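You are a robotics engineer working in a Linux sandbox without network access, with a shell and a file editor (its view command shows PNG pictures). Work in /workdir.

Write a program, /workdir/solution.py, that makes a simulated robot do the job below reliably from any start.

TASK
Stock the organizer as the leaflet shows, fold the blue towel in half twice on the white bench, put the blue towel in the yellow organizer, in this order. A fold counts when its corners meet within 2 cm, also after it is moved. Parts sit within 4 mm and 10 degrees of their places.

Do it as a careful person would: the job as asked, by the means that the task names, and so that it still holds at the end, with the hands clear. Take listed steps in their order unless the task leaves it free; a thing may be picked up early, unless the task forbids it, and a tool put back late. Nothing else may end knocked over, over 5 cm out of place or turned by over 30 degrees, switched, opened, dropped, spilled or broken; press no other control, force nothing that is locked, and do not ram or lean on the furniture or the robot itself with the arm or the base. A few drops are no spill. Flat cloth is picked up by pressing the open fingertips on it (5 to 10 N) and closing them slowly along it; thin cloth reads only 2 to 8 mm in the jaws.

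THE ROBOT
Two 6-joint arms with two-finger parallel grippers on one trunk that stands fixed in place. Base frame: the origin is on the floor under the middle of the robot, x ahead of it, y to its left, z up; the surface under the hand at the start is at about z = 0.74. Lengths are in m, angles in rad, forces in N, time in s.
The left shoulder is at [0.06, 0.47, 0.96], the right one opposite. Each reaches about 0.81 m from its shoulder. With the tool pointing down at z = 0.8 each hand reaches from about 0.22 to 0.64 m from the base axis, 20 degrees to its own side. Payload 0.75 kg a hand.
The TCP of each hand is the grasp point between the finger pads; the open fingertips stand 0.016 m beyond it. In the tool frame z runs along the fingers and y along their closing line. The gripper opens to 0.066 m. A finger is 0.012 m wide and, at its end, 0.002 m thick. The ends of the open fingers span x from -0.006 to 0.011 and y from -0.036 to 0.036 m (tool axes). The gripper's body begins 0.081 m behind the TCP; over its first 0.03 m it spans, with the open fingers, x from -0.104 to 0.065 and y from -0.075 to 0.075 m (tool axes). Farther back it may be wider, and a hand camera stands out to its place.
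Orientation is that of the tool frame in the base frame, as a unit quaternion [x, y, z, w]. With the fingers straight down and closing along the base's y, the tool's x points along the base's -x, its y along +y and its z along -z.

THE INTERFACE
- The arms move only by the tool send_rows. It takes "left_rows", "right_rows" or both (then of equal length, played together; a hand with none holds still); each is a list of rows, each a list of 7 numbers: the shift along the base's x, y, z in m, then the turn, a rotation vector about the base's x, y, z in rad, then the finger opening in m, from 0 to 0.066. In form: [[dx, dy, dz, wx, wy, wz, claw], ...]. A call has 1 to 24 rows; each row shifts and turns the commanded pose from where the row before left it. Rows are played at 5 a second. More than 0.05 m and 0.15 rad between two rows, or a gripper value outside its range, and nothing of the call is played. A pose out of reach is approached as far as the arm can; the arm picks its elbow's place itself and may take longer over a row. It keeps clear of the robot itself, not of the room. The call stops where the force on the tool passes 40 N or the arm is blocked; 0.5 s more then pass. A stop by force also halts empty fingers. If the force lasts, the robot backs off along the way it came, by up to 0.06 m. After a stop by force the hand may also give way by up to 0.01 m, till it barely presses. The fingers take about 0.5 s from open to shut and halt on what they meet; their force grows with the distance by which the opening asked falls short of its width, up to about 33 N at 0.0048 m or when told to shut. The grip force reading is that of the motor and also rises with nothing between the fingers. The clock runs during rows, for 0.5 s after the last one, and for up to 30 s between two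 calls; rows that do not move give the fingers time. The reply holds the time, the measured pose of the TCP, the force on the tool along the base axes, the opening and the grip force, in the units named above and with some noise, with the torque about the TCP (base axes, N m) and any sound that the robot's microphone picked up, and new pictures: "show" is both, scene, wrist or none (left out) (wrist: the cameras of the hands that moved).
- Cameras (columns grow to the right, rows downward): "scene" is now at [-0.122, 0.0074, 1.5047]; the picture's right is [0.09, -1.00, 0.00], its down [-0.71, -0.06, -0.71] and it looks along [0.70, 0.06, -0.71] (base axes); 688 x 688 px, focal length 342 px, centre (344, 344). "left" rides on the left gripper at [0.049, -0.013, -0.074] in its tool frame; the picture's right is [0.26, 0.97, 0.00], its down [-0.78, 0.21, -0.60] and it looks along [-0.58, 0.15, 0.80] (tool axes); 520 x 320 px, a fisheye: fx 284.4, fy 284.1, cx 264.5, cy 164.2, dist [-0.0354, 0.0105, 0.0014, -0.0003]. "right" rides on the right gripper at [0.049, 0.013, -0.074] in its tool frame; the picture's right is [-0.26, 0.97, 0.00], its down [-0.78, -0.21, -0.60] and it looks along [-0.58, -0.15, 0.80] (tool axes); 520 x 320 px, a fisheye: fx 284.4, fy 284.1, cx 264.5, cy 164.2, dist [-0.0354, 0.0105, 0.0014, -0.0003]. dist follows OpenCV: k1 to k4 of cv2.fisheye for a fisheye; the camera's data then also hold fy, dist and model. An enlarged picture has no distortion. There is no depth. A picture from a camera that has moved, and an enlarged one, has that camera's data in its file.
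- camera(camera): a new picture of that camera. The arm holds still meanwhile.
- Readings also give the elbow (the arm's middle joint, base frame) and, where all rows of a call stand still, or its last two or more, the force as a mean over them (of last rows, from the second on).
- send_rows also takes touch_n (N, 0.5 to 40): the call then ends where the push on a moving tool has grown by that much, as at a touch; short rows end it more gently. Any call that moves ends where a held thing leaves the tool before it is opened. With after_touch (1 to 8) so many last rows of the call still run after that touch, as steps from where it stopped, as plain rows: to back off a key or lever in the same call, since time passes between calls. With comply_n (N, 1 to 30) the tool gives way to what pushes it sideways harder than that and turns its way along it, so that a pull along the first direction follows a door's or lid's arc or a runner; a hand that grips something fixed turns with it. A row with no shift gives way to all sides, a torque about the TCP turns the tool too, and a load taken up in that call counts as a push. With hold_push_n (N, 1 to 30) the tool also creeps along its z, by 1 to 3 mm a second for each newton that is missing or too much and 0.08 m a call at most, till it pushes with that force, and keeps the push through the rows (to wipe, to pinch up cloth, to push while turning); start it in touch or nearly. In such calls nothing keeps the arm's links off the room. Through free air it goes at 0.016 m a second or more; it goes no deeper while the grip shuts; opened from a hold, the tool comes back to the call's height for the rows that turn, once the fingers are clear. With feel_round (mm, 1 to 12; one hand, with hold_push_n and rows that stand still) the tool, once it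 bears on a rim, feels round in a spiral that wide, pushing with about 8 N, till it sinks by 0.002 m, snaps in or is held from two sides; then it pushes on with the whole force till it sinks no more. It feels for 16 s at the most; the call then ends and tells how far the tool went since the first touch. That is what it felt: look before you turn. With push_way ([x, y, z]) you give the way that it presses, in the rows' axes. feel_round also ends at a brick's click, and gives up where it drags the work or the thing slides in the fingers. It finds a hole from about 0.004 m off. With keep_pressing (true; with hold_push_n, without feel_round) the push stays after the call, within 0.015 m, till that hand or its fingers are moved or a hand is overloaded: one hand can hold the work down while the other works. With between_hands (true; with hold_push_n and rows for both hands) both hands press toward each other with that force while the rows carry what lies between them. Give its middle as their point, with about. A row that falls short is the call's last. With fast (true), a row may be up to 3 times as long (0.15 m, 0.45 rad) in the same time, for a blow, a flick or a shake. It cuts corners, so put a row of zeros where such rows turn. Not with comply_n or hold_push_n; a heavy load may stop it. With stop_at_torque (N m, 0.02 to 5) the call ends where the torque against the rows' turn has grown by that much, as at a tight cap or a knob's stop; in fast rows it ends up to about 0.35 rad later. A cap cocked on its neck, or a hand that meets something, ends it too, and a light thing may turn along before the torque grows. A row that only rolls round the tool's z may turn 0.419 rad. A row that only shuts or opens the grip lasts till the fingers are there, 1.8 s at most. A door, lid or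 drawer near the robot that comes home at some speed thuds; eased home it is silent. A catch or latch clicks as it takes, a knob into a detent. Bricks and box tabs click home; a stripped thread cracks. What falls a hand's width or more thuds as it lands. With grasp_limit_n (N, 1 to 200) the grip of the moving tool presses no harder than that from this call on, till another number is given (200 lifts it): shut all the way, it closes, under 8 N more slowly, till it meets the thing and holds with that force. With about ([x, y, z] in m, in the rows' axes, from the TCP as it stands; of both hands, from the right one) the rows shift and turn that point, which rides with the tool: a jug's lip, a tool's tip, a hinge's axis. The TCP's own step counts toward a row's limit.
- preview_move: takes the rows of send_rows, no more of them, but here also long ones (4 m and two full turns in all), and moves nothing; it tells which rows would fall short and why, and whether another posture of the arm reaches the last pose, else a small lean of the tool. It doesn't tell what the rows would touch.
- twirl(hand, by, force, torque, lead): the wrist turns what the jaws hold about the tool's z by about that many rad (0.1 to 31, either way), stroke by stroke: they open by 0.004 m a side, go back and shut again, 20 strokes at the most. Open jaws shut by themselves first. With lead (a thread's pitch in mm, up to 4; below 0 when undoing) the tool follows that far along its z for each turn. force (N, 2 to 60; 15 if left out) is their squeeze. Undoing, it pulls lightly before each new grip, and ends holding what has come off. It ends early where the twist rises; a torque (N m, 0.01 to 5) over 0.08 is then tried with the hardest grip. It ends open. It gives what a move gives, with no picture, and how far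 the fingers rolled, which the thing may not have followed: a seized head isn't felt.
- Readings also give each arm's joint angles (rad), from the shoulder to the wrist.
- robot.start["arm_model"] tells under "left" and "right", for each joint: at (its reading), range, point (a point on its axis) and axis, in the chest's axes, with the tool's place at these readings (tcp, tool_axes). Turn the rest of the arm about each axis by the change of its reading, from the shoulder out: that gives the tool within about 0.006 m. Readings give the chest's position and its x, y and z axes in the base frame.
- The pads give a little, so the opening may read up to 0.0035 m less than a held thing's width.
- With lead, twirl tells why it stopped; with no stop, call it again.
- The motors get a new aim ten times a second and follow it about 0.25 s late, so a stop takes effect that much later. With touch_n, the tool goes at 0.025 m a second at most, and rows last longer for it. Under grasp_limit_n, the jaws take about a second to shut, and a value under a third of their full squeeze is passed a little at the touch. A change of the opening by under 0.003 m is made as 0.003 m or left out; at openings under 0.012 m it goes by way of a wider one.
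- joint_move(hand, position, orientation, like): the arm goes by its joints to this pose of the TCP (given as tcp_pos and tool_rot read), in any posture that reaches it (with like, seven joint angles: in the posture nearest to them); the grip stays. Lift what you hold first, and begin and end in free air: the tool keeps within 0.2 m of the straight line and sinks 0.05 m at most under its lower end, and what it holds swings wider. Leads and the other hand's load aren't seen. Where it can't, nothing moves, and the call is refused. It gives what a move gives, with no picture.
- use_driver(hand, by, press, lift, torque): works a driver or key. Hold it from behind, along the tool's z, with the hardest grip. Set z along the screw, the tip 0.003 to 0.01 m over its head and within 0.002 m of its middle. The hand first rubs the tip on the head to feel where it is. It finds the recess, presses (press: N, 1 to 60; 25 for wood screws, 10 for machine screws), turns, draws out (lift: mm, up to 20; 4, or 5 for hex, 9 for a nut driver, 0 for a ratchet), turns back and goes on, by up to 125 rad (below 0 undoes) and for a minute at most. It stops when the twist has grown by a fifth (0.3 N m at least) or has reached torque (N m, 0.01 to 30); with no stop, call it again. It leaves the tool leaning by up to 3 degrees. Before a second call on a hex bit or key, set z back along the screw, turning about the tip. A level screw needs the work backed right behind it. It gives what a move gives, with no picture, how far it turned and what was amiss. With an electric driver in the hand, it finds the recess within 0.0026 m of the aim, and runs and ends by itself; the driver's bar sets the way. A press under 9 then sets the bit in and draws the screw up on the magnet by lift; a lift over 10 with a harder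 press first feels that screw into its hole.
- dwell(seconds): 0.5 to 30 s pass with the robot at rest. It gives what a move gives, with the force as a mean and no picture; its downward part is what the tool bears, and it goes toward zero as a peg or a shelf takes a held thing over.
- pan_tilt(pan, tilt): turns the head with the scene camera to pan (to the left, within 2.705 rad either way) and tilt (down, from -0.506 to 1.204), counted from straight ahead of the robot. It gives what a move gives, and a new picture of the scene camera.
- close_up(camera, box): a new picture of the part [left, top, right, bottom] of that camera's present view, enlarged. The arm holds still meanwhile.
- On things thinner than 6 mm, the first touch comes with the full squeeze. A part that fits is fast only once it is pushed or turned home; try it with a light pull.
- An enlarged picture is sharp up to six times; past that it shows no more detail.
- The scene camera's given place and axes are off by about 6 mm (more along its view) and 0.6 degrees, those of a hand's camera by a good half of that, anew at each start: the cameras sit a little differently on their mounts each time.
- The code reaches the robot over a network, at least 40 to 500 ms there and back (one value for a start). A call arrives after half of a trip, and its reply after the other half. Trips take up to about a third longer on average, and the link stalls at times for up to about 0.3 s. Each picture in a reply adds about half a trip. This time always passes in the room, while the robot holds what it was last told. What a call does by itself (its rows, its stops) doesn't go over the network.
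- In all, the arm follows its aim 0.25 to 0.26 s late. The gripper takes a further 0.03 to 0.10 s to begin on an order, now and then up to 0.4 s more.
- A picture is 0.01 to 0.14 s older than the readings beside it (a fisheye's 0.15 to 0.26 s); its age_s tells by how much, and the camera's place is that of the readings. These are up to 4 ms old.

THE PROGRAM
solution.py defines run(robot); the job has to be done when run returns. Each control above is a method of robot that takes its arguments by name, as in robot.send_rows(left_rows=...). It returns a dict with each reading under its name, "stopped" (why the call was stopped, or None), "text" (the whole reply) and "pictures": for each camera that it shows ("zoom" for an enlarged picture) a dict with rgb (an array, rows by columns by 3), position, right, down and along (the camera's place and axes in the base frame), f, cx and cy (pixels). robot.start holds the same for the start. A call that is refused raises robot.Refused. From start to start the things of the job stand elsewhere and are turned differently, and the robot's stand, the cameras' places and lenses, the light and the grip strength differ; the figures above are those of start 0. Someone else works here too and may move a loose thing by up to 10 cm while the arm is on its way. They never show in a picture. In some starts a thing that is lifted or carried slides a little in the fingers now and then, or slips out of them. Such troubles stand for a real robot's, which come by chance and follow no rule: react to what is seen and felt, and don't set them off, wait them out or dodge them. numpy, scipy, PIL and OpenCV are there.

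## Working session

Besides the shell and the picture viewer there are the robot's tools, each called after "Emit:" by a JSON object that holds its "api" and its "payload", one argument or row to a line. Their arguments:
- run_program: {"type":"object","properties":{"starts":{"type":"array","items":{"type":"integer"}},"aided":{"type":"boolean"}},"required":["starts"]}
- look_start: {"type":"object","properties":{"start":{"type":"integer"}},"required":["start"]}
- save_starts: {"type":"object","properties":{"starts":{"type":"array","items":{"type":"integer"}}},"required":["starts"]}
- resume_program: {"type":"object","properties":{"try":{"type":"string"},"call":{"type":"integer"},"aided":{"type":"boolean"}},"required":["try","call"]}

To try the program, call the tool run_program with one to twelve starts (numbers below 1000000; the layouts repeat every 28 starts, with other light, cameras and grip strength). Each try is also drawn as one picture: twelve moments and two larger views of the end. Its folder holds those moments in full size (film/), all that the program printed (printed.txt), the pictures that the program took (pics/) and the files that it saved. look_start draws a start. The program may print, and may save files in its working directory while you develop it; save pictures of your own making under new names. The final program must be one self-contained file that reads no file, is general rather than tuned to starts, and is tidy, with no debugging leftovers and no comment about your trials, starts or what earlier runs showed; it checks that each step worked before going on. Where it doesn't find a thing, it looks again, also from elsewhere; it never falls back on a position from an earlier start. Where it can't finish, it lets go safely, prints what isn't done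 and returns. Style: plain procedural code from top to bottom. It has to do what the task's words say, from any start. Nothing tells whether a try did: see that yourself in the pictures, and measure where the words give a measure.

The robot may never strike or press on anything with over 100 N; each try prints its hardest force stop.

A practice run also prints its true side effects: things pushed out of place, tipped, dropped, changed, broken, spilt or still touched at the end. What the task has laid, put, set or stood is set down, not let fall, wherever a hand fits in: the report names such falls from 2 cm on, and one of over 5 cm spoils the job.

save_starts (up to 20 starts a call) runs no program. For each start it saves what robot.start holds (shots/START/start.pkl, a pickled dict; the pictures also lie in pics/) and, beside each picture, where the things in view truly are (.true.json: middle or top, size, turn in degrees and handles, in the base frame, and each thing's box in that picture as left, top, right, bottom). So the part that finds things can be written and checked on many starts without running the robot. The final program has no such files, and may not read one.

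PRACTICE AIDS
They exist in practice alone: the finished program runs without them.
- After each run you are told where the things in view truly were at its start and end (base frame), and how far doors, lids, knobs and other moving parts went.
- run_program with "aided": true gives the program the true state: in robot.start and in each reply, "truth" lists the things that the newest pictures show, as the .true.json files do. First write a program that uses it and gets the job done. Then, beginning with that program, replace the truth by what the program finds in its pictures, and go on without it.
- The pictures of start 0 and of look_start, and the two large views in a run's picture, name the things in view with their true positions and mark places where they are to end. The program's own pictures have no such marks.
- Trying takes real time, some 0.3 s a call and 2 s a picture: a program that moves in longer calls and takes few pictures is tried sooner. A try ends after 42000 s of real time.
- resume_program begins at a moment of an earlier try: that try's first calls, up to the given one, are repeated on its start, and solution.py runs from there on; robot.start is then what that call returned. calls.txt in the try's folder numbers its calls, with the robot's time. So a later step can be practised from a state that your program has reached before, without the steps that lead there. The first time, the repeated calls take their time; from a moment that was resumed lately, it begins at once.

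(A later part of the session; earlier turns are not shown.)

```bash
cd /workdir; cat dev/p5_towel.py
```

```text
# ---------------------------------------------------------------- seeing the towel

CLOTH = BENCH + 0.002
SIDES = np.array([0.297, 0.333])
TOWEL = {'middle': np.array([0.5, 0.3])}


def is_blue(rgb):
    colour = cv2.GaussianBlur(rgb.astype(np.float32), (0, 0), 0.7)
    return (colour[..., 2] > 1.25 * colour[..., 0] + 4) & (colour[..., 2] > 1.05 * colour[..., 1])


def area_of(outline):
    return cross(outline, np.roll(outline, -1, 0)).sum() / 2


def centre_of(outline):
    ahead = np.roll(outline, -1, 0)
    return cross(outline, ahead) @ (outline + ahead) / (6 * area_of(outline))


def towel_outline(camera):
    """The outline of the towel on the bench, counterclockwise in steps of 2 mm."""
    grid = level_grid((0.55, 0.2), 0.68, 0.001, CLOTH)[260:-300]
    blue = is_blue(sample(camera, grid)) & (grid[..., :2] @ TOP['inward'][1] > TOP['edges'][1])
    blue = cv2.morphologyEx(blue.astype(np.uint8), cv2.MORPH_CLOSE, np.ones((3, 3)))
    contours = cv2.findContours(blue, cv2.RETR_EXTERNAL, cv2.CHAIN_APPROX_NONE)[0]
    contour = max(contours, key=cv2.contourArea, default=None)
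    if contour is None or cv2.contourArea(contour) < 4000:
        return None
    points = grid[contour[:, 0, 1], contour[:, 0, 0], :2]
    points = (np.roll(points, 1, 0) + points + np.roll(points, -1, 0)) / 3
    if area_of(points) < 0:
        points = points[::-1]
    along = np.r_[0, np.cumsum(norm(np.diff(points, axis=0)))]
    return np.column_stack([np.interp(np.arange(0, along[-1], 0.002), along, points[:, k]) for k in (0, 1)])


def outline_corners(outline):
    """The points of the outline that can be taken between the fingers, with how much each is like a true corner."""
    ahead, behind = np.roll(outline, -14, 0) - outline, np.roll(outline, 14, 0) - outline
    angles = np.arctan2(cross(ahead, behind), (ahead * behind).sum(1)) % (2 * np.pi)
    found = []
    for index in np.argsort(angles):
        if angles[index] > 2.45:
            break
        if any(norm(outline[index] - other['point']) < 0.04 for other in found):
            continue
        straight = []
        for way in (1, -1):
            side = outline[(index + way * np.arange(2, 160)) % len(outline)]
            lengths = [n for n in range(8, 158, 6) if np.abs(cross(side[:n] - side[0], unit(side[n] - side[0]))).max() < 0.004]
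            straight.append(0.002 * max(lengths, default=4))
        square = np.exp(-((angles[index] - np.pi / 2) / 0.6) ** 2)
        found.append({'point': outline[index], 'inward': unit(unit(ahead[index]) + unit(behind[index])),
                      'angle': angles[index], 'straight': straight,
                      'quality': square * (0.4 + 0.3 * sum(min(length / 0.15, 1) for length in straight))})
    return found


def near_corners(outline):
    """The right and the left corner on the side of the robot, with their middle lines squared to the edge between them."""
    corners = outline_corners(outline)
    pair = {hand: dict(min(corners, key=lambda corner: corner['point'] @ [1, -SIDE[hand]])) for hand in ARM}
    edge = bearing(pair['left']['point'] - pair['right']['point'])
    for hand, corner in pair.items():
        corner['inward'] = heading(edge - np.pi / 2 - SIDE[hand] * np.pi / 4)
    return pair


def edge_length(pair):
    return norm(pair['left']['point'] - pair['right']['point'])


def look_at_towel(robot):
    """The towel's outline in the scene camera's view."""
    stand_aside(robot)
    middle = at(TOWEL['middle'], CLOTH)
    for half in (0.25, 0.36, 0.6, 0.3):
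        camera = scene_zoom(robot, middle, half)
        outline = towel_outline(camera)
        if outline is not None:
            middle = at(centre_of(outline), CLOTH)
            pixels = project(camera, np.column_stack([outline, np.full(len(outline), CLOTH)]))
            if pixels.min() > 4 and (pixels.max(0) < np.subtract(camera['rgb'].shape[1::-1], 5)).all():
                TOWEL['middle'] = middle[:2]
                TOWEL['camera'] = camera  #dev
                learn_offset(outline)  #dev
                return outline
    raise GiveUp('the towel is not to be seen')


def corner_in(camera, corner):
    """Where a camera shows this corner, or None."""
    grid = level_grid(corner['point'], 0.032, 0.0005, CLOTH)
    blue = cv2.morphologyEx(is_blue(sample(camera, grid)).astype(np.uint8), cv2.MORPH_OPEN, np.ones((3, 3)))
    shifts = grid[blue > 0, :2] - corner['point']
    if len(shifts) < 200:
        return None
    depth = shifts @ corner['inward'] + 0.3 * np.abs(cross(shifts, corner['inward']))
    shift = shifts[depth < depth.min() + 0.001].mean(0)
    return corner['point'] + shift if norm(shift) < 0.025 else None


def edge_points(camera, middle):
    """The points near a place where the towel borders on the bare bench."""
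    grid = level_grid(middle, 0.13, 0.001, CLOTH)
    rgb = sample(camera, grid)
    blue = is_blue(rgb)
    bare = ~blue & (rgb[..., 0] > 0.75 * np.median(np.r_[rgb[blue, 2], 100]))
    return grid[blue & (cv2.dilate(bare.astype(np.uint8), np.ones((3, 3))) > 0), :2]


def edge_distances(points, tip, inward):
    """How far a point lies inside the two straight edges of a corner, the clockwise one first."""
    slopes, distances = np.meshgrid(np.arange(-0.3, 0.31, 0.015), np.arange(-0.003, 0.03, 0.001))
    found = []
    for side in (-1, 1):
        way = heading(bearing(inward) + side * np.pi / 4)
        along, outside = (points - tip) @ way, side * cross(way, points - tip)
        near = (0.025 < along) & (along < 0.12) & (np.abs(outside) < 0.06)
        misses = outside[near] - distances[..., None] - slopes[..., None] * along[near]
        support = np.exp(-(misses / 0.0015) ** 2).sum(-1) * (1 - 2 * slopes ** 2)
        log('      edge', side, mm(distances.flat[support.argmax()]), '%.2f %.0f' % (slopes.flat[support.argmax()], support.max()))
        found += [distances.flat[support.argmax()]] * bool(support.max() > 22)
    return np.resize(found or [0.01], 2)


# ---------------------------------------------------------------- handling cloth

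def reaching(hand, point, yaw, toward=None, most=1.2, tip=None, ease=0):
    """The pose with the fingertips at a point that leans toward a heading as little as the reach asks for, or None."""
    toward = bearing(point - SHOULDER[hand]) if toward is None else toward
    leans = np.arange(0, most, 0.02)
    axes = rot_z(toward) @ rot_y(-leans) @ rot_z(yaw - toward) @ DOWN
    positions = point - np.einsum('nij,nj->ni', axes, low_tip(axes) if tip is None else tip + 0 * axes[:, 0])
    fine = reaches(hand, positions, axes) & reaches(hand, positions - 0.008 * UP, axes)
    best = np.argmin(leans + ease * strain(hand, positions, axes) + 10 * ~fine)
    return (positions[best], axes[best]) if fine.any() else None


def level_tips(hand, point, yaw):
    """As reaching, with both fingertips at the same height."""
    outward = heading(yaw) @ (point - SHOULDER[hand])[:2] > 0
    return reaching(hand, point, yaw, yaw if outward else yaw + np.pi, most=0.8 if outward else 0.5)


def tips(hand):
    return point_of(hand, ARM[hand]['tip'])


def holds_cloth(hand):
    return ARM[hand]['width'] > 0.0008


def grip_yaw(hand, corner, turn, across=False):
    """The yaw for taking a corner that is then turned by so much, closing along its middle line or across it. Or None."""
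    point, options = at(corner['point'] + (0.024 if across else 0.008) * corner['inward'], CLOTH), []
    outward = bearing(point - SHOULDER[hand])
    for skew in (0, 0.25, -0.25) + (0.5, -0.5) * across:
        for half in (0, np.pi):
            yaw = outward + wrap(bearing(corner['inward']) + np.pi / 2 * (not across) + skew + half - outward)
            pose, twist = level_tips(hand, point, yaw), max(abs(yaw - outward), abs(yaw + turn - outward))
            if pose is not None and twist < 2.6 and (across or pose[1][2, 2] < -0.88):
                options.append((np.arccos(min(-pose[1][2, 2], 1)) + abs(skew) + 0.1 * twist, yaw))
    return min(options, default=(0, None))[1]


def can_take(hand, corner, turn):
    return (room_at(corner['point']) > 0.01 and organizer_gap(corner['point']) > 0.035
            and any(grip_yaw(hand, corner, turn, across) is not None for across in (False, True)))


def hover(robot, hand, position, axes, opening):
    """Brings the open fingertips over a place. Returns the hand's camera."""
    for _ in range(2):
        over = [(at(position, 0.89) - 0.03 * axes[:, 2] * [1, 1, 0], axes)] * bool(norm((tcp(hand)[0] - position)[:2]) > 0.05)
        reply = move_through(robot, hand, over + [(position + 0.04 * UP, axes)], 0.048, grip=opening, show='wrist')
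        if not reply['stopped']:
            break
    return hand_camera(reply['pictures'][hand], hand, ARM[hand]['read'], ARM[hand]['error'])


def close_on_cloth(robot, hand, position, axes, opening, drift=(0, 0)):
    """Presses the open fingertips down and closes them slowly. Tells whether they hold cloth."""
    ARM[hand]['tip'] = low_tip(axes)
    move(robot, hand, position + 0.01 * UP, axes, 0.02, grip=opening)
    move(robot, hand, position - at(0.5 * (tcp(hand)[0] - position), 0.004), axes, 0.007)
    log('    down', mm(tcp(hand)[0] - position))
    shares = np.r_[0, 0, np.linspace(0, 1, int(opening / 0.013) + 2)]
    send(robot, {hand: [(share * at(drift, 0), DOWN) for share in shares]}, {hand: opening * (1 - shares[1:])}, hold_push_n=7)
    ARM[hand]['slack'][1] = 1
    move(robot, hand, at(tcp(hand)[0], position[2] + 0.01), axes, 0.008, grip=0)
    log('    closed', hand, ARM[hand]['width'], nearest_true(tips(hand)), 'moved', mm(tcp(hand)[0] - position))
    if not holds_cloth(hand):
        let_go(robot, [hand])
    return 'tip' in ARM[hand]


def nip(robot, hand, corner, turn, layers=1, drift=(0, 0)):
    """Takes a corner by its tip, with one finger on the cloth and the other pressed on the bench just outside it."""
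    corner, yaw = dict(corner), grip_yaw(hand, corner, turn)
    if yaw is None:
        return False
    side = np.sign(heading(yaw + np.pi / 2) @ corner['inward'])
    for attempt in range(3):
        bite = 0.023 + 0.002 * (layers + attempt)
        opening = bite + 0.01
        middle = bite * corner['inward'] - opening / 2 * side * heading(yaw + np.pi / 2)
        pose = level_tips(hand, at(corner['point'] + middle, CLOTH), yaw)
        seen = None if pose is None else corner_in(hover(robot, hand, *pose, opening), corner)
        if seen is None:
            log('   nip: not seen', hand, pose is None)
            break
        log('   nip', hand, layers, 'seen', mm(seen - corner['point']), 'lean %.2f' % np.arccos(min(-pose[1][2, 2], 1)), nearest_true(at(seen, CLOTH)))
        axes = rot(side * (0.02 + 0.03 * layers) * at(heading(yaw), 0)) @ pose[1]
        position = pose[0] + at(seen - corner['point'], 0) + (pose[1] - axes) @ low_tip(axes)
        ARM[hand].update(yaw=yaw, inner=side)
        if close_on_cloth(robot, hand, position, axes, opening, drift):
            return True
        corner['point'] = seen
    return False


def pinch(robot, hand, corner, turn):
    """Takes a corner with a finger on either side of it."""
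    yaw = grip_yaw(hand, corner, turn, across=True)
    if yaw is None:
        return False
    pose = level_tips(hand, at(corner['point'] + 0.024 * corner['inward'], CLOTH), yaw)
    log('   pinch', hand, 'lean %.2f' % np.arccos(min(-pose[1][2, 2], 1)), nearest_true(at(corner['point'], CLOTH)))
    ARM[hand].update(yaw=yaw, inner=0)
    return corner_in(hover(robot, hand, *pose, OPEN), corner) is not None and close_on_cloth(robot, hand, *pose, OPEN)


def take_corner(robot, hand, corner, turn):
    return nip(robot, hand, corner, turn) or pinch(robot, hand, corner, turn)


def held_inside(robot, hand, corner):
    """How far inside its two edges a corner is held that has just been taken."""
    cameras = hand_view(robot, hand), scene_zoom(robot, tips(hand) + at(0.04 * corner['inward'], 0), 0.12)
    dump(cameras[0], 'heldw', hand=hand, corner=corner); dump(cameras[1], 'helds', hand=hand, corner=corner)
    return edge_distances(np.vstack([edge_points(camera, tips(hand)) for camera in cameras]), tips(hand)[:2], corner['inward'])


def held_place(corner, inside):
    """Where the fingertips are when the corner that they hold so far inside its edges lies on this one."""
    return corner['point'] + inside @ heading(bearing(corner['inward']) + np.array([1, -1]) * np.pi / 4).T


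def let_go(robot, hands, opening=0.022):
    send(robot, {hand: [ARM[hand]['read']] * 2 for hand in hands}, {hand: [opening] for hand in hands})
    follow(robot, {hand: line(hand, tcp(hand), (tcp(hand)[0] + 0.04 * UP, tcp(hand)[1]), 0.02) for hand in hands})
    for hand in hands:
        ARM[hand].pop('tip', None)


def lead_cloth(robot, ways, step=0.03):
    """Leads the held cloth through each hand's points (x, y, z, yaw). Tells whether all of them still hold it."""
    ways = {hand: np.vstack([np.r_[tips(hand), ARM[hand]['yaw']], way]) for hand, way in ways.items()}
    lengths = np.max([norm(np.diff(way, axis=0) * [1, 1, 1, 0.2]) for way in ways.values()], axis=0)
    along = np.r_[0, np.cumsum(lengths + 1e-6)]
    shares, paths = np.linspace(0, along[-1], int(along[-1] / step) + 2)[1:], {}
    for hand, way in ways.items():
        paths[hand] = [tcp(hand)]
        for point in np.column_stack([np.interp(shares, along, column) for column in way.T]):
            pose = reaching(hand, point[:3], point[3], tip=ARM[hand]['tip'], ease=25)
            if pose is None: log('    OUT OF REACH', hand, point)  #dev
            paths[hand].append(pose or paths[hand][-1])
        ARM[hand]['yaw'] = way[-1, 3]
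    done = 0
    for _ in range(3):
        if not follow(robot, {hand: path[done + 1:] for hand, path in paths.items()})['stopped']:
            break
        done = min(np.argmin(sum(norm([pose[0] for pose in path] - tcp(hand)[0]) for hand, path in paths.items())), len(shares) - 1)
    return all(holds_cloth(hand) for hand in ways)


def lay_corners(robot, places, level):
    """Sets the held corners down and smooths them outward. Each place is (where the fingertips go, where the corner is to lie)."""
    for _ in range(2):
        if max(norm(tips(hand) - at(place, level)) for hand, (place, _) in places.items()) > 0.003:
            lead_cloth(robot, {hand: [[*place, level, ARM[hand]['yaw']]] for hand, (place, _) in places.items()}, 0.012)
    log('   placed', *[mm(tips(hand) - at(places[hand][0], level)) for hand in places], [ARM[hand]['width'] for hand in places], true_gaps())
    send(robot, {hand: [ARM[hand]['read']] * 2 for hand in places}, {hand: [0.009] for hand in places})
    ends = {hand: place + 0.7 * (corner - place) + 0.006 * unit(corner - place) for hand, (place, corner) in places.items()}
    lead_cloth(robot, {hand: [[*end, height, ARM[hand]['yaw']] for height in (level, level - 0.008)] for hand, end in ends.items()}, 0.007)
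    log('   pressed', *[mm(tips(hand) - at(ends[hand], level)) for hand in places], true_gaps())
< truncated lines 292-299 >
...([bench_margin(points), organizer_gap(points), leaflet_gap(points)], axis=0)


def within_reach(hand, points):
    return (0.2 < norm(points - SHOULDER[hand][:2])) & (norm(points - SHOULDER[hand][:2]) < 0.655)


def trail(body, way, lengths):
    """A flat thing is dragged by a point, its middle lying at body from there. Returns its turn and its travel."""
    arm = 1.2 * norm(body)
    before = wrap(bearing(-body) - way)
    after = 2 * np.arctan(np.tan(before / 2) * np.exp(-lengths / arm))
    return after - before, lengths + arm * np.log(np.cos(before / 2) ** 2 / np.cos(after / 2) ** 2)


def possible_drags(hand, hull, centre, corner):
    """For each drag by this corner that the room allows: its end, the towel's turn and the towel's travel."""
    point, lengths, drags = corner['point'], np.arange(0.04, 0.5, 0.025), []
    least = min(room_at(hull).min() - 0.02, 0.0)
    for way in bearing(point - centre) + np.radians(np.arange(-90, 91, 10)):
        turns, travels = trail(centre - point, way, lengths)
        ends = point + lengths[:, None] * heading(way)
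        hulls = ends[:, None] + (hull - point) @ np.swapaxes(rot_z(turns), 1, 2)[:, :2, :2]
        fine = (room_at(hulls).min(1) > least) & (room_at(ends) > 0.035) & within_reach(hand, ends) & (organizer_gap(ends) > 0.055)
        for k in range(np.argmin(np.r_[fine, False])):
            drags.append({'hand': hand, 'corner': corner, 'end': ends[k], 'turn': turns[k], 'travel': travels[k],
                          'way': way, 'hull': hulls[k], 'body': centre - point})
    return drags


def carried(drag, points):
    return drag['end'] + (points - drag['corner']['point']) @ rot_z(drag['turn'])[:2, :2].T


def plan_drag(outline, history):
    """The drag that pulls out the most cloth or brings a corner to the right hand, also counting the next one. Or None."""
    hull = cv2.approxPolyDP(cv2.convexHull(outline.astype(np.float32)), 0.006, True)[:, 0].astype(float)
    centre, corners = centre_of(outline), outline_corners(outline)
    for corner in corners:
        out = unit(corner['point'] - centre)
        corner['short'] = max(norm(SIDES) - np.ptp(hull @ out), 0)
        corner['fresh'] = 1 / (1 + 3 * sum(weight * max(out @ way, 0) ** 4 for way, weight in history))

    def gain(drag):
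        corner, right = drag['corner'], SHOULDER['right'][:2]
        spread = min(drag['travel'], 1.6 * corner['short'] + 0.02, 0.28)
        handed = ramp(norm(drag['end'] - right), 0.68, 0.6) - ramp(norm(corner['point'] - right), 0.68, 0.6)
        return corner['quality'] * corner['fresh'] * (spread + 0.25 * max(handed, 0)) * (1 - 0.25 * abs(drag['turn']))

    best = (0, None)
    for corner in corners:
        hand = next((hand for hand in ARM if can_take(hand, corner, 0)), None)
        drags = sorted(possible_drags(hand, hull, centre, corner) if hand else [], key=lambda drag: -gain(drag))
        for drag in drags[:6] + drags[6::12]:
            later = [0]
            for other in corners:
                moved = dict(other, point=carried(drag, other['point']))
                if other is not corner and other['quality'] > 0.25 and within_reach('left', moved['point']) and room_at(moved['point']) > 0.01:
                    later += map(gain, possible_drags('left', drag['hull'], carried(drag, centre), moved))
            score = gain(drag) + 0.3 * max(later) + 0.1 * min(room_at(drag['hull']).min(), 0)
            if score > best[0]:
                best = (score, drag)
    return best[1]


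def drag_towel(robot, drag):
    hand, corner = drag['hand'], drag['corner']
    if not take_corner(robot, hand, corner, drag['turn']):
        return False
    start, way = tips(hand)[:2], []
    length = norm(drag['end'] - start)
    for gone in np.linspace(0, length, 8)[1:]:
        way.append([*(start + gone * unit(drag['end'] - start)), CLOTH + min(0.014, 0.004 + 0.2 * (length - gone)),
                    ARM[hand]['yaw'] + trail(drag['body'], drag['way'], gone)[0]])
    if lead_cloth(robot, {hand: way}) and ARM[hand]['inner']:
        outward = -ARM[hand]['inner'] * heading(ARM[hand]['yaw'] + np.pi / 2)
        lay_corners(robot, {hand: (tips(hand)[:2], tips(hand)[:2] + 0.015 * outward)}, CLOTH + 0.003)
    else:
        let_go(robot, [hand])
    TOWEL['middle'] = carried(drag, corner['point'] + drag['body'])
    return True


def turn_for(pair):
    return wrap(np.pi / 2 - bearing(pair['left']['point'] - pair['right']['point']))


def best_pair(outline):
    """The two corners, one for each hand, that most likely are the ends of one edge. Returns that likelihood too."""
    corners, best = outline_corners(outline), (0, None)
    for pair in ({'right': right, 'left': left} for right in corners for left in corners if left is not right):
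        edge, turn = bearing(pair['left']['point'] - pair['right']['point']), turn_for(pair)
        angles = np.array([wrap(edge - bearing(pair['right']['inward'])), wrap(bearing(pair['left']['inward']) - edge - np.pi)])
        square = np.exp(-np.sum(((angles * np.sign(angles.sum()) - np.pi / 4) / 0.55) ** 2))
        score = (np.sqrt(pair['left']['quality'] * pair['right']['quality']) * (0.25 + 0.75 * square) * (1 - 0.1 * abs(turn))
                 * ramp(edge_length(pair), 0.18, 0.27) * ramp(edge_length(pair), 0.36, 0.34))
        if score > best[0] and abs(turn) < 1.9 and all(can_take(hand, pair[hand], turn) for hand in ARM):
            best = (score, pair)
    return best


def lead_edge(robot, stations, width, step=0.03):
    """Carries the edge held by both hands through stations (x, z over the bench), square to the robot and so wide."""
    edge, middle = tips('left') - tips('right'), fold_corner()[1] + 0.01 + width / 2
    start = np.r_[(tips('left') + tips('right')) / 2, norm(edge), wrap(bearing(edge) - np.pi / 2)]
    goals = np.array([[x, middle, BENCH + z, width, 0] for x, z in stations])
    states = np.vstack([np.linspace(start, goals[0], 7)[1:], goals[1:]])
    return lead_cloth(robot, {hand: [[*(state[:2] + SIDE[hand] * state[3] / 2 * heading(state[4] + np.pi / 2)), state[2],
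                                      ARM[hand]['yaw'] + state[4] - start[4]] for state in states] for hand in ARM}, step)


def fold_corner():
    """Where the towel's near right corner is to lie for folding."""
    return np.array([max(TOP['edges'][0] + 0.035, 0.27), max(organizer_corners()[:, 1].max() + 0.05, -0.015)])


def hang_and_lay(robot, width, length):
    """Lifts the held edge till the towel hangs free and lays its lower half down. Returns the corners that lie, or None."""
    x, y = fold_corner()
    lead_cloth(robot, {hand: [[*tips(hand)[:2], BENCH + 0.07, ARM[hand]['yaw']]] for hand in ARM})
    if not lead_edge(robot, [(x + 0.02, length + 0.04)], width, 0.04):
        return None
    robot.dwell(seconds=1)
    wide(robot, 'curtain')  #dev
    ahead, stations = 0.18, [(x - 0.025, length + 0.01), (x + 0.03, length - 0.03), (x + 0.115, length - 0.09)]
    for _ in range(3):
        if not lead_edge(robot, stations + [(x + ahead, length - 0.155)], width):
            return None
        camera = scene_zoom(robot, np.array([x + 0.06, y + 0.16, CLOTH]), 0.23)
        outline = towel_outline(camera)
        if outline is None:
            return None
        lying = near_corners(outline)
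        short = x - min(corner['point'][0] for corner in lying.values())
        dump(camera, 'half'); log('   lying', *[(mm(c['point']), '%.0f' % np.degrees(c['angle']), mm(c['straight']), nearest_true(at(c['point'], CLOTH))) for c in lying.values()], mm(edge_length(lying)))
        if short < 0.012 or x + ahead > 0.6:
            break
        ahead, stations = min(ahead + short, 0.61 - x), []
    TOWEL['middle'] = np.array([x + 0.12, y + 0.16])
    return lying


def lay_rest(robot):
    """Lays the rest of the towel down behind the part that lies, and lets go."""
    lead_cloth(robot, {hand: [[min(tips(hand)[0] + 0.06, 0.62), tips(hand)[1], BENCH + 0.07, ARM[hand]['yaw']]] for hand in ARM})
    let_go(robot, list(ARM), 0.03)


def spread_towel(robot, pair):
    """Hangs the towel from two corners and lays it down, so that its other two lie flat in front of the robot."""
    if not take_corner(robot, 'right', pair['right'], turn_for(pair)):
        return
    if not take_corner(robot, 'left', pair['left'], turn_for(pair)):
        return let_go(robot, ['right'])
    hang_and_lay(robot, np.clip(norm(tips('left') - tips('right')) - 0.004, 0.24, 0.3), 0.32)
    lay_rest(robot)


# ---------------------------------------------------------------- folding the towel

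def full_edge(pair):
    """Which of the towel's sides lies flat between these corners, or None."""
    side = int(edge_length(pair) > 0.306)
    square = all(abs(corner['angle'] - np.pi / 2) < 0.36 for corner in pair.values())
    return side if square and -0.024 < edge_length(pair) - SIDES[side] < 0.009 else None


def fold_once(robot, pair):
    """Hangs the towel from these corners, lays half of it down and brings them onto the two that lie."""
    width, length = np.roll(SIDES, full_edge(pair))
    inside = {}
    for hand in ('right', 'left'):
        drift = 0.011 * len(inside) * unit(pair['right']['point'] - pair['left']['point'])
        if not nip(robot, hand, pair[hand], turn_for(pair), drift=drift):
            return let_go(robot, list(inside)) if inside else None
        inside[hand] = held_inside(robot, hand, pair[hand])
    held = width - inside['right'][0] - inside['left'][1]
    log('  held width', mm([held, norm(tips('left') - tips('right'))]))
    lying = hang_and_lay(robot, held - 0.006, length)
    if lying is None or abs(edge_length(lying) - width) > 0.03:
        return lay_rest(robot)
    places = {hand: held_place(lying[hand], inside[hand]) for hand in ARM}
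    excess = max(norm(places['left'] - places['right']) - held + 0.002, 0) * unit(places['left'] - places['right'])
    places = {hand: place - SIDE[hand] * excess / 2 for hand, place in places.items()}
    if not lead_cloth(robot, {hand: [[place[0] + x, place[1], BENCH + z, ARM[hand]['yaw']] for x, z in ((0.085, 0.11), (0.02, 0.04))]
                              for hand, place in places.items()}):
        return let_go(robot, list(ARM))
    wide(robot, 'low', 0.76)  #dev
    lay_corners(robot, {hand: (places[hand], places[hand] - (norm(inside[hand]) + 0.001) * lying[hand]['inward']) for hand in ARM}, CLOTH + 0.005)
    TOWEL['middle'] = fold_corner() + [0.08, 0.16]
    return True


def fold_again(robot, outline):
    """Brings the two left corners of the folded towel onto its two right ones."""
    pair = near_corners(outline)
    if not nip(robot, 'left', pair['left'], -np.pi / 2, layers=2):
        return False
    inside, yaw = held_inside(robot, 'left', pair['left']), ARM['left']['yaw']
    place, start = held_place(pair['right'], inside[::-1]), tips('left')[:2]
    way = [[*(start + share * (place - start)), BENCH + height * edge_length(pair), yaw - turned * np.pi / 2]
           for share, height, turned in ((0.2, 0.22, 0.15), (0.5, 0.44, 0.5), (0.8, 0.34, 0.85), (0.94, 0.15, 1))]
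    if not lead_cloth(robot, {'left': way}):
        return let_go(robot, ['left'])
    wide(robot, 'f2', 0.76)  #dev
    lay_corners(robot, {'left': (place, place - (norm(inside) + 0.001) * pair['right']['inward'])}, CLOTH + 0.008)
    TOWEL['middle'] = pair['right']['point'] + 0.08
    return True


def box_of(outline):
    """The sides of the smallest box round an outline, the shorter first, and the share of it that the outline fills."""
    sides = np.sort(cv2.minAreaRect(outline.astype(np.float32))[1])
    return sides, area_of(outline) / sides.prod()


def fold_towel(robot):
    """Opens the heap, folds the towel twice and returns its outline."""
    history, least = [], 0.2
    for _ in range(24):
        outline = look_at_towel(robot)
        pair = near_corners(outline)
        log('LOOK', 'area %.2f' % (area_of(outline) / SIDES.prod()), mm(edge_length(pair)), ['%.0f' % np.degrees(c['angle']) for c in pair.values()], [mm(c['straight']) for c in pair.values()])
        if (full_edge(pair) is not None and area_of(outline) > 0.6 * SIDES.prod() and min(min(c['straight']) for c in pair.values()) > 0.04
                and all(room_at(pair[hand]['point']) > 0.01 and grip_yaw(hand, pair[hand], turn_for(pair)) is not None for hand in ARM)):
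            snap('fold', [(pair['right']['point'], pair['left']['point'])])
            if fold_once(robot, pair):
                outline = look_at_towel(robot)
                snap('F1'); log('FOLD1', true_gaps(), box_of(outline))
                if fold_again(robot, outline):
                    outline = look_at_towel(robot)
                    snap('F2'); log('FOLD2', true_gaps(), box_of(outline))
                    return outline
            continue
        score, pair = best_pair(outline)
        drag = plan_drag(outline, history) if score < least else None
        if drag is not None:
            snap('drag %.2f' % score, [(drag['corner']['point'], drag['end'])])
            turn = drag['turn'] * drag_towel(robot, drag)
            history = [(rot_z(turn)[:2, :2] @ way, 0.6 * weight) for way, weight in history + [(-unit(drag['body']), 1.6)]]
            least *= 0.75
        elif pair is not None:
            snap('pair %.2f' % score, [(pair['right']['point'], pair['left']['point'])])
            spread_towel(robot, pair)
            history, least = [], 0.2
        else:
            break
    raise GiveUp('the towel could not be folded')


# ---------------------------------------------------------------- putting the towel away

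def put_towel_in(robot, outline):
    """Carries the folded towel by its four corners and lays it in the tray, ending beside the shortest nipples."""
    corner, half = near_corners(outline)['right'], norm(SIDES) / 4
    way, tray = heading(ORGANIZER['pose'][2] + 0.75 * np.pi), on_organizer([0.063, 0], 0)[:2]
    turn = wrap(2 * (bearing(way) - bearing(corner['inward']))) / 2
    if not nip(robot, 'right', corner, turn, layers=4):
        return False
    inside, yaw, start = norm(held_inside(robot, 'right', corner)), ARM['right']['yaw'], tips('right')[:2]
    lead_cloth(robot, {'right': [[*(start + 0.03 * corner['inward']), BENCH + 0.08, yaw]]})
    wide(robot, 'lifted', 0.76)  #dev
    lead_cloth(robot, {'right': [[*(start + 0.12 * corner['inward']), BENCH + 0.2, yaw], [*(start + 0.13 * corner['inward']), BENCH + 0.28, yaw]]})
    lead_cloth(robot, {'right': [[*(tray - 0.125 * way), BENCH + z, yaw + turn] for z in (0.28, 2 * half - inside + 0.01)]})
    robot.dwell(seconds=1)
    dump(scene_zoom(robot, at(tray, 0.83), 0.25), 'hang')
    lead_cloth(robot, {'right': [[*(tray + x * way), FLOOR + z - inside / 2, yaw + turn] for x, z in ((-0.07, 0.18), (0.0, 0.125), (0.06, 0.06))]}, 0.02)
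    lay_corners(robot, {'right': (tray + (half - inside) * way, tray + (half + 0.001) * way)}, FLOOR + 0.009)
    TOWEL['middle'] = tray
    return True
```

```bash
cd /workdir; sed -n 1,290p dev/p1_core.py; cat dev/x_dev.py dev/x_towel.py dev/e12.py dev/b.sh
```

```text
import cv2
import numpy as np
from scipy.optimize import least_squares
from scipy.spatial import cKDTree
from scipy.spatial.transform import Rotation

# ---------------------------------------------------------------- the robot and the bench

BENCH = 0.74
SHOULDER = {'left': np.array([0.06, 0.47, 0.96]), 'right': np.array([0.06, -0.47, 0.96])}
SIDE = {'left': 1, 'right': -1}
UPPER_ARM, BEND, FOREARM, HAND = np.hypot(0.0595, 0.3), np.arctan2(0.0595, 0.3), 0.3, 0.1998
REACH = 0.59                 # the farthest that the wrist is sent from the shoulder
TIP = 0.016                  # the fingertips beyond the TCP
OPEN = 0.066
DOWN = np.diag([-1.0, 1.0, -1.0])
UP = np.array([0.0, 0.0, 1.0])

# What is known of each arm (readings, friction state, calibration) and of the scene camera.
ARM = {hand: {'slack': np.zeros(6), 'grip': OPEN, 'error': np.zeros(14)} for hand in SHOULDER}
SCENE = {'error': np.zeros(6)}


class GiveUp(Exception):
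    """A step can't be finished."""


# ---------------------------------------------------------------- geometry

def rot(vector):
    return Rotation.from_rotvec(vector).as_matrix()


def rot_y(angle):
    return rot(np.multiply.outer(angle, [0, 1, 0]).reshape(-1, 3)).reshape(np.shape(angle) + (3, 3))


def rot_z(angle):
    return rot(np.multiply.outer(angle, [0, 0, 1]).reshape(-1, 3)).reshape(np.shape(angle) + (3, 3))


def norm(vectors):
    return np.linalg.norm(vectors, axis=-1)


def unit(vectors):
    return vectors / np.maximum(norm(vectors), 1e-12)[..., None]


def wrap(angle):
    return (angle + np.pi) % (2 * np.pi) - np.pi


def bearing(vector):
    return np.arctan2(vector[1], vector[0])


def heading(angle):
    return np.array([np.cos(angle), np.sin(angle)])


def at(point, z):
    return np.array([point[0], point[1], z])


def tool(yaw, tilt=0.0):
    """Fingers down, closing across the heading yaw, their tips tilted toward that heading."""
    return rot_z(yaw) @ rot_y(-tilt) @ DOWN


def turn_between(a, b):
    return Rotation.from_matrix(b @ a.T).as_rotvec()


def yaw_of(hand, pose):
    """The hand's yaw, counted so that it lies within the wrist's range round the arm's own bearing."""
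    outward = bearing(pose[0] - HAND * pose[1][:, 2] - SHOULDER[hand])
    return outward + wrap(bearing(pose[1][:, 1]) - np.pi / 2 - outward)


def line(hand, start, end, step=0.035, turn=0.13):
    """Poses between two poses, without the first, with the wrist going straight."""
    wrist, swing = start[0] - HAND * start[1][:, 2], yaw_of(hand, end) - yaw_of(hand, start)
    shift, lean = end[0] - HAND * end[1][:, 2] - wrist, turn_between(start[1], rot_z(-swing) @ end[1])
    count = max(1, int(np.ceil(max(norm(end[0] - start[0]) / step, np.hypot(swing, norm(lean)) / turn))))
    shares = np.arange(1, count + 1) / count
    turned = rot_z(swing * shares) @ rot(np.outer(shares, lean)) @ start[1]
    return list(zip(wrist + np.outer(shares, shift) + HAND * turned[..., 2], turned))


# ---------------------------------------------------------------- the arm's model

def forward(hand, q):
    upper = rot_z(q[0]) @ rot_y(q[1])
    fore = upper @ rot_y(q[2])
    axes = fore @ rot_z(q[3]) @ rot_y(q[4]) @ rot_z(q[5])
    return SHOULDER[hand] + upper @ [0.0595, 0, 0.3] + FOREARM * fore[:, 2] + HAND * axes[:, 2], axes


def inverse(hand, position, axes):
    """The joint angles for a pose, or for many."""
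    wrist = position - HAND * axes[..., 2] - SHOULDER[hand]
    fold = np.arccos(np.clip((norm(wrist) ** 2 - UPPER_ARM ** 2 - FOREARM ** 2) / (2 * UPPER_ARM * FOREARM), -1, 1))
    waist = np.arctan2(wrist[..., 1], wrist[..., 0])
    pitch = (np.arctan2(norm(wrist[..., :2]), wrist[..., 2]) + fold
             - np.arctan2(FOREARM * np.sin(fold), UPPER_ARM + FOREARM * np.cos(fold)))
    rest = np.swapaxes(rot_z(waist) @ rot_y(pitch), -1, -2) @ axes
    return np.stack([waist, pitch - fold - BEND, fold + BEND, np.arctan2(rest[..., 1, 2], rest[..., 0, 2]),
                     np.arccos(np.clip(rest[..., 2, 2], -1, 1)), np.arctan2(rest[..., 2, 1], -rest[..., 2, 0])], -1)


def reaches(hand, position, axes, reach=REACH):
    span = norm(position - HAND * axes[..., 2] - SHOULDER[hand])
    q = np.abs(inverse(hand, position, axes))
    return (0.16 < span) & (span < reach) & (q[..., 3] < 1.6) & (0.25 < q[..., 4]) & (q[..., 4] < 2.08) & (q[..., 5] < 2.9)


def joint_error(q, error):
    """How far the joints truly are from their readings: an offset each, and a sag under the arm's weight."""
    upper, fore, hand = np.sin([q[1] + BEND, q[1] + q[2], q[1] + q[2] + q[4]])
    sag = error[12:14] * [(upper + 0.7 * fore + 0.15 * hand) / 1.5 - 0.8, fore + 0.2 * hand - 1]
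    return error[:6] + [0, sag[0], sag[1], 0, 0, 0]


def true_pose(hand, read, error):
    q = inverse(hand, *read)
    return forward(hand, q + joint_error(q, error))


def read_joints(hand, pose):
    """The joint readings at which the tool truly has this pose."""
    q, error = inverse(hand, *pose), ARM[hand]['error']
    return q - joint_error(q - joint_error(q, error), error)


def lead(q, slack):
    """How far the command has to run ahead of the joints, slack being the way (-1 to 1) they last went."""
    out = UPPER_ARM * np.sin(q[1] + BEND) + FOREARM * np.sin(q[1] + q[2]) + HAND * np.sin(q[1] + q[2] + q[4])
    band = np.array([0.002, np.interp(out, [0.3, 0.4, 0.55], [0.013, 0.016, 0.02]), 0.007, 0.002, 0.002, 0.001])
    return slack * band + [0, np.interp(out, [0.35, 0.55], [0, -0.016]), 0, 0, 0, 0]


def tcp(hand):
    return true_pose(hand, ARM[hand]['read'], ARM[hand]['error'])


# ---------------------------------------------------------------- cameras

def given_camera(picture):
    camera = dict(picture, pos=np.array(picture['position']))
    camera['axes'] = np.column_stack([picture['right'], picture['down'], picture['along']])
    return camera


def scene_camera(picture, error):
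    camera = given_camera(picture)
    camera.update(pos=camera['pos'] + error[:3], axes=rot(error[3:]) @ camera['axes'])
    return camera


def hand_camera(picture, hand, read, error):
    camera = given_camera(picture)
    position, axes = true_pose(hand, read, error)
    camera.update(pos=position + axes @ ((camera['pos'] - read[0]) @ read[1] + error[6:9]),
                  axes=axes @ rot(error[9:12]) @ read[1].T @ camera['axes'])
    return camera


def lens(camera, angle):
    return 1 + sum(k * angle ** (2 * i + 2) for i, k in enumerate(camera['dist']))


def project(camera, points):
    local = (points - camera['pos']) @ camera['axes']
    if 'dist' in camera:
        radius = np.maximum(norm(local[..., :2]), 1e-9)
        angle = np.arctan2(radius, local[..., 2])
        scale = angle * lens(camera, angle) / radius
    else:
        scale = 1 / np.maximum(local[..., 2], 1e-6)
    return local[..., :2] * scale[..., None] * [camera['f'], camera.get('fy', camera['f'])] + [camera['cx'], camera['cy']]


def rays(camera, pixels):
    flat = (np.asarray(pixels) - [camera['cx'], camera['cy']]) / [camera['f'], camera.get('fy', camera['f'])]
    depth = np.ones(flat.shape[:-1])
    if 'dist' in camera:
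        angle = bent = np.maximum(norm(flat), 1e-9)
        for _ in range(6):
            angle = bent / lens(camera, angle)
        depth = bent / np.tan(angle)
    return unit(np.concatenate([flat, depth[..., None]], -1)) @ camera['axes'].T


def on_level(origin, directions, z=BENCH):
    return origin + directions * ((z - origin[2]) / np.minimum(directions[..., 2], -0.05))[..., None]


def sample(camera, points, image=None, outside=0):
    """The picture's values where these points (a grid) appear in it."""
    pixels = project(camera, points).astype(np.float32)
    return cv2.remap(camera['rgb'] if image is None else image, pixels[..., 0], pixels[..., 1], cv2.INTER_LINEAR,
                     borderValue=outside)


def level_grid(middle, half, pitch, z=BENCH):
    steps = np.arange(-half, half, pitch)
    return np.stack(np.broadcast_arrays(middle[0] + steps[:, None], middle[1] + steps[None], z), -1)


def box_around(camera, points):
    pixels = project(camera, np.asarray(points))
    size = camera['rgb'].shape[1::-1]
    low, high = np.clip(pixels.min(0), 0, np.subtract(size, 12)), np.clip(pixels.max(0), 12, size)
    return [int(low[0]), int(low[1]), int(max(high[0], low[0] + 12)), int(max(high[1], low[1] + 12))]


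def scene_zoom(robot, middle, half):
    """An enlarged picture of the scene camera round a point."""
    camera = scene_camera(SCENE['picture'], SCENE['error'])
    corners = [middle + half * (a * camera['axes'][:, 0] + b * camera['axes'][:, 1]) for a in (-1, 1) for b in (-1, 1)]
    picture = note(robot.close_up(camera='scene', box=box_around(camera, corners)))['pictures']['zoom']
    return scene_camera(picture, SCENE['error'])


def hand_view(robot, hand):
    picture = note(robot.camera(camera=hand))['pictures'][hand]
    return hand_camera(picture, hand, ARM[hand]['read'], ARM[hand]['error'])


def mounted(camera, pose):
    """A hand's camera in the tool's axes."""
    return dict(camera, pos=(camera['pos'] - pose[0]) @ pose[1], axes=pose[1].T @ camera['axes'])


def covered(camera, clouds, margin=0):
    """The pixels that the hulls of these clouds of points cover."""
    mask = np.zeros(camera['rgb'].shape[:2], np.uint8)
    for cloud in clouds:
        cv2.fillConvexPoly(mask, cv2.convexHull(np.clip(project(camera, cloud), -2000, 3000).round().astype(np.int32)), 1)
    return cv2.dilate(mask, np.ones((2 * margin + 1,) * 2))


# ---------------------------------------------------------------- moving

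def note(reply):
    for hand, arm in ARM.items():
        if hand + '_tcp_pos' in reply:
            arm['read'] = np.array(reply[hand + '_tcp_pos']), Rotation.from_quat(reply[hand + '_tool_rot']).as_matrix()
            arm['width'] = reply[hand + '_grip_width']
            arm['force'] = np.array(reply[hand + '_wrist_force'])
    return reply


def send(robot, commands, grips, **options):
    """Plays each hand's list of command poses, the first of which is where its command stands."""
    rows = {hand: [] for hand in commands}
    for k in range(1, len(next(iter(commands.values())))):
        steps = {hand: np.r_[poses[k][0] - poses[k - 1][0], turn_between(poses[k - 1][1], poses[k][1])]
                 for hand, poses in commands.items()}
        parts = int(max(max(norm(s[:3]) / 0.049, norm(s[3:]) / 0.147) for s in steps.values())) + 1
        for hand, step in steps.items():
            rows[hand] += [[*map(float, step / parts), float(grips[hand][k - 1])]] * parts
    count = len(next(iter(rows.values())))
    for first in range(0, count, 24):
        asked = {hand + '_rows': rows[hand][first:first + 24] for hand in rows}
        asked.update({name: value for name, value in options.items() if name != 'show' or first + 24 >= count})
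        reply = note(robot.send_rows(**asked))
        for hand in rows:
            ARM[hand]['grip'] = asked[hand + '_rows'][-1][6]
        if reply['stopped']:
            break
    return reply


def follow(robot, paths, grip=None, **options):
    """Moves each hand through its true poses, with the command leading the joints by their friction."""
    count = max(map(len, paths.values()))
    commands, grips = {}, {}
    for hand, path in paths.items():
        arm = ARM[hand]
        q = inverse(hand, *arm['read'])
        commands[hand] = [forward(hand, q + lead(q, arm['slack']))]
        for pose in path + path[-1:] * (count - len(path)):
            before, q = q, read_joints(hand, pose)
            arm['slack'] = np.clip(arm['slack'] + (q - before) / 0.0015, -1, 1)
            commands[hand].append(forward(hand, q + lead(q, arm['slack'])))
        grips[hand] = np.broadcast_to(arm['grip'] if grip is None else grip, count)
    return send(robot, commands, grips, **options)


import pickle, os, time, json
LOG=[]; TRUTH={}
_note=note
def note(reply):
    if reply.get('truth'):
        for t in reply['truth']:
            if 'nipple' not in t['name'] and 'centre' in t: TRUTH[t['name']]=t
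        TRUTH['all']=reply['truth']
    if 'time' in reply: TRUTH['time']=reply['time']
    return _note(reply)
def log(*a):
    with open('log.txt','a') as f: print('%.0f'%TRUTH.get('time',0),*a,file=f)
np.set_printoptions(precision=4,suppress=True,linewidth=200)
def start_no(): return int(os.getcwd().split('start')[-1].split('_')[0])
def cached_calibrate(robot):
    note(robot.start); fn='/workdir/cache/cal%d.pkl'%start_no()
    if os.path.exists(fn):
        follow(robot, {hand: line(hand, tcp(hand), parked(hand), 0.045) for hand in ARM})
        pic = note(robot.pan_tilt(pan=0.08, tilt=0.85))['pictures']['scene']
        A,S,V=pickle.load(open(fn,'rb')); SCENE.update(S); SCENE['picture']=pic
        for h in ARM: ARM[h]['error']=A[h]['error']; ARM[h]['fingers']=A[h]['fingers']
        return V
    t0=time.time(); V=calibrate(robot); log('cal',time.time()-t0,[len(V[h]) for h in V],SCENE['error'],[ARM[h]['error'] for h in ARM])
    pickle.dump((ARM,SCENE,V),open(fn,'wb')); pickle.dump(TRUTH,open(fn.replace('cal','truth'),'wb'))
    follow(robot, {hand: line(hand, tcp(hand), (tcp(hand)[0]+[0,0,0.1],tool(0)), 0.045) for hand in ARM})
    follow(robot, {hand: line(hand, tcp(hand), parked(hand), 0.045) for hand in ARM})
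    return V
def corners(): return np.array(TRUTH['blue towel']['own_corners'])

_send=send
def send(robot,commands,grips,**o):
    r=_send(robot,commands,grips,**o)
    if r['stopped']: log('  STOP',r['stopped'][:90])
    return r
SHOT=[0]
def truth_box():
    o=TRUTH['yellow organizer']; a=np.radians(o['yaw']+90)
    return {'middle':np.array(o['centre'][:2]),'yaw':a}
KEPT=[0]
def keep(tag,hand,view,nipple,held=None):
    cam={k:v for k,v in view.items() if k not in('colour','classes')}
    pickle.dump(dict(tag=tag,hand=hand,cam=cam,mount=ARM[hand]['camera']|{'rgb':None},pose=tcp(hand),width=ARM[hand]['width'],k=NIPPLES.index(nipple) if False else [n is nipple for n in NIPPLES].index(True),held=held,nipples=[dict(n) for n in NIPPLES],org=ORGANIZER['pose'],white=dict(WHITE),truth=TRUTH.get('all')),open('k%03d_%s.pkl'%(KEPT[0],tag),'wb')); KEPT[0]+=1
def log_truth():
    out=[]
    for n in NIPPLES:
        T=[t for t in TRUTH.get('all',[]) if t['name'].startswith(n['kind']) and abs(t['size'][2]-n['length'])<0.003]
        out.append(n['state'][:2]+(':%d/%d'%(1e3*norm(np.array(T[0]['centre'])-n['middle']),T[0]['tilt']) if T and n['middle'] is not None else ''))
    log('TRUTH',*out)
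def begin(robot):
    V = cached_calibrate(robot)
    for h in ARM: ARM[h]['camera'] = mounted(hand_view(robot, h), tcp(h))
    WHITE.update(scene=white_of(SCENE['bench']), left=white_of(V['left']), right=white_of(V['right']))
    find_bench([read_view(c, 'scene') for c in SCENE['bench']])
    H = cv2.dilate(ARM['right']['fingers'].astype(np.uint8), np.ones((5, 5)))
    return [read_view(c, 'right', H) for c in V['right']]
def keep_views(views):
    pickle.dump(dict(views=[{k:v for k,v in w.items() if k not in('colour','classes')}|{'seen':w['colour'][...,3]>0.5} for w in views],nipples=[dict(n) for n in NIPPLES],org=ORGANIZER['pose'],white=dict(WHITE),top=dict(TOP),truth=TRUTH.get('all')),open('s%03d.pkl'%KEPT[0],'wb'))
def experiment(robot): pass
LIMIT=[1e9]
_follow=follow
def follow(robot,paths,grip=None,**o):
    if TRUTH.get('time',0)>LIMIT[0]: LIMIT[0]=1e9; raise GiveUp('time limit')
    return _follow(robot,paths,grip,**o)

def mm(v, d=0): return ((np.asarray(v) * 1e3).round(d) if d else (np.asarray(v) * 1e3).round().astype(int)).ravel().tolist()
OFFS = []
def tc(): return corners() + (at(np.median(OFFS, 0), 0) if OFFS else 0)
def learn_offset(outline):
    C = outline_corners(outline)
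    for p in corners():
        c = min(C, key=lambda c: norm(c['point'] - p[:2]))
        if p[2] < 0.7425 and abs(c['angle'] - 1.57) < 0.3 and norm(c['point'] - p[:2]) < 0.018: OFFS.append(c['point'] - 0.001 * c['inward'] - p[:2])
def nearest_true(p):
    if 'blue towel' not in TRUTH: return ''
    k = np.argmin(norm(tc() - p)); return 'c%d%s' % (k, str(mm(tc()[k] - p)).replace(' ', ''))
def true_gaps():
    if 'blue towel' not in TRUTH: return ''
    T = tc(); return ' '.join('%d-%d%s' % (j, i, str(mm(T[j] - T[i])).replace(' ', '')) for i in range(4) for j in range(4) if (T[i][2], i) < (T[j][2], j) and norm(T[i] - T[j]) < 0.07)
def snap(tag,arrows=(),mid=(0.52,0.2),half=0.33):
    cam=TOWEL['camera']; g=level_grid(mid,half,0.001,0.743); im=sample(cam,g)[::-1,::-1,::-1].copy()
    px=lambda q:(int((mid[1]+half-q[1])*1e3),int((mid[0]+half-q[0])*1e3)); T=TRUTH.get('blue towel')
    for k,p in enumerate(tc() if T else []):
        u=px(on_level(cam['pos'],unit(p-cam['pos']),0.743))
        cv2.circle(im,u,3,(0,0,255),1); cv2.putText(im,'%d:%d'%(k,round((p[2]-0.74)*1e3)),(u[0]+5,u[1]),0,0.7,(0,0,255),2)
    for a,b in arrows: cv2.arrowedLine(im,px(a),px(b),(0,160,0),2,tipLength=0.08)
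    cv2.putText(im,'s%d.%d %s'%(start_no(),SHOT[0],tag),(5,36),0,1.2,(0,100,0),3)
    cv2.imwrite('top%02d.png'%SHOT[0],im); dump(cam,tag,'top%02d.pkl'%SHOT[0]); SHOT[0]+=1
    log('TOP',SHOT[0]-1,tag,T and T['lies_open'],T and mm(tc()))
def dump(cam,tag,fn=None,**more):
    if fn is None: fn='w%03d_%s.pkl'%(KEPT[0],tag); KEPT[0]+=1
    T=TRUTH.get('blue towel')
    pickle.dump(dict(more,cam=cam,tag=tag,truth=T,tc=T and tc(),top=dict(TOP,towel=None),org=dict(ORGANIZER),leaf=dict(LEAFLET),pose={h:tcp(h) for h in ARM},tips={h:tips(h) for h in ARM if 'tip' in ARM[h]}),open(fn,'wb'))
def wide(robot, tag, z=0.9):
    cam = scene_zoom(robot, at(fold_corner() + [0.07, 0.16], z), 0.25); dump(cam, tag); log('  ', tag, mm(tc()) if 'blue towel' in TRUTH else '', [ARM[h]['width'] for h in ARM], true_gaps())

def run(robot):
    begin(robot); LIMIT[0] = TRUTH['time'] + 300
    try:
        look_over_bench(robot); home = ORGANIZER['pose']
        back = make_room(robot)
        outline = fold_towel(robot)
        if put_towel_in(robot, outline):
            outline = look_at_towel(robot); snap('T', mid=(0.52, -0.15)); log('PUT', true_gaps(), box_of(outline), mm(in_organizer(centre_of(outline))))
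            log('BACK', slide_back(robot, back), mm(ORGANIZER['pose'] - home), true_gaps())
    except GiveUp as e: log('GIVEUP', e)
#!/bin/bash
# b.sh expfile : build solution.py from the parts + dev helpers + experiment
cd /workdir; cat dev/p[0-8]_*.py dev/x_*.py dev/$1 > solution.py
```

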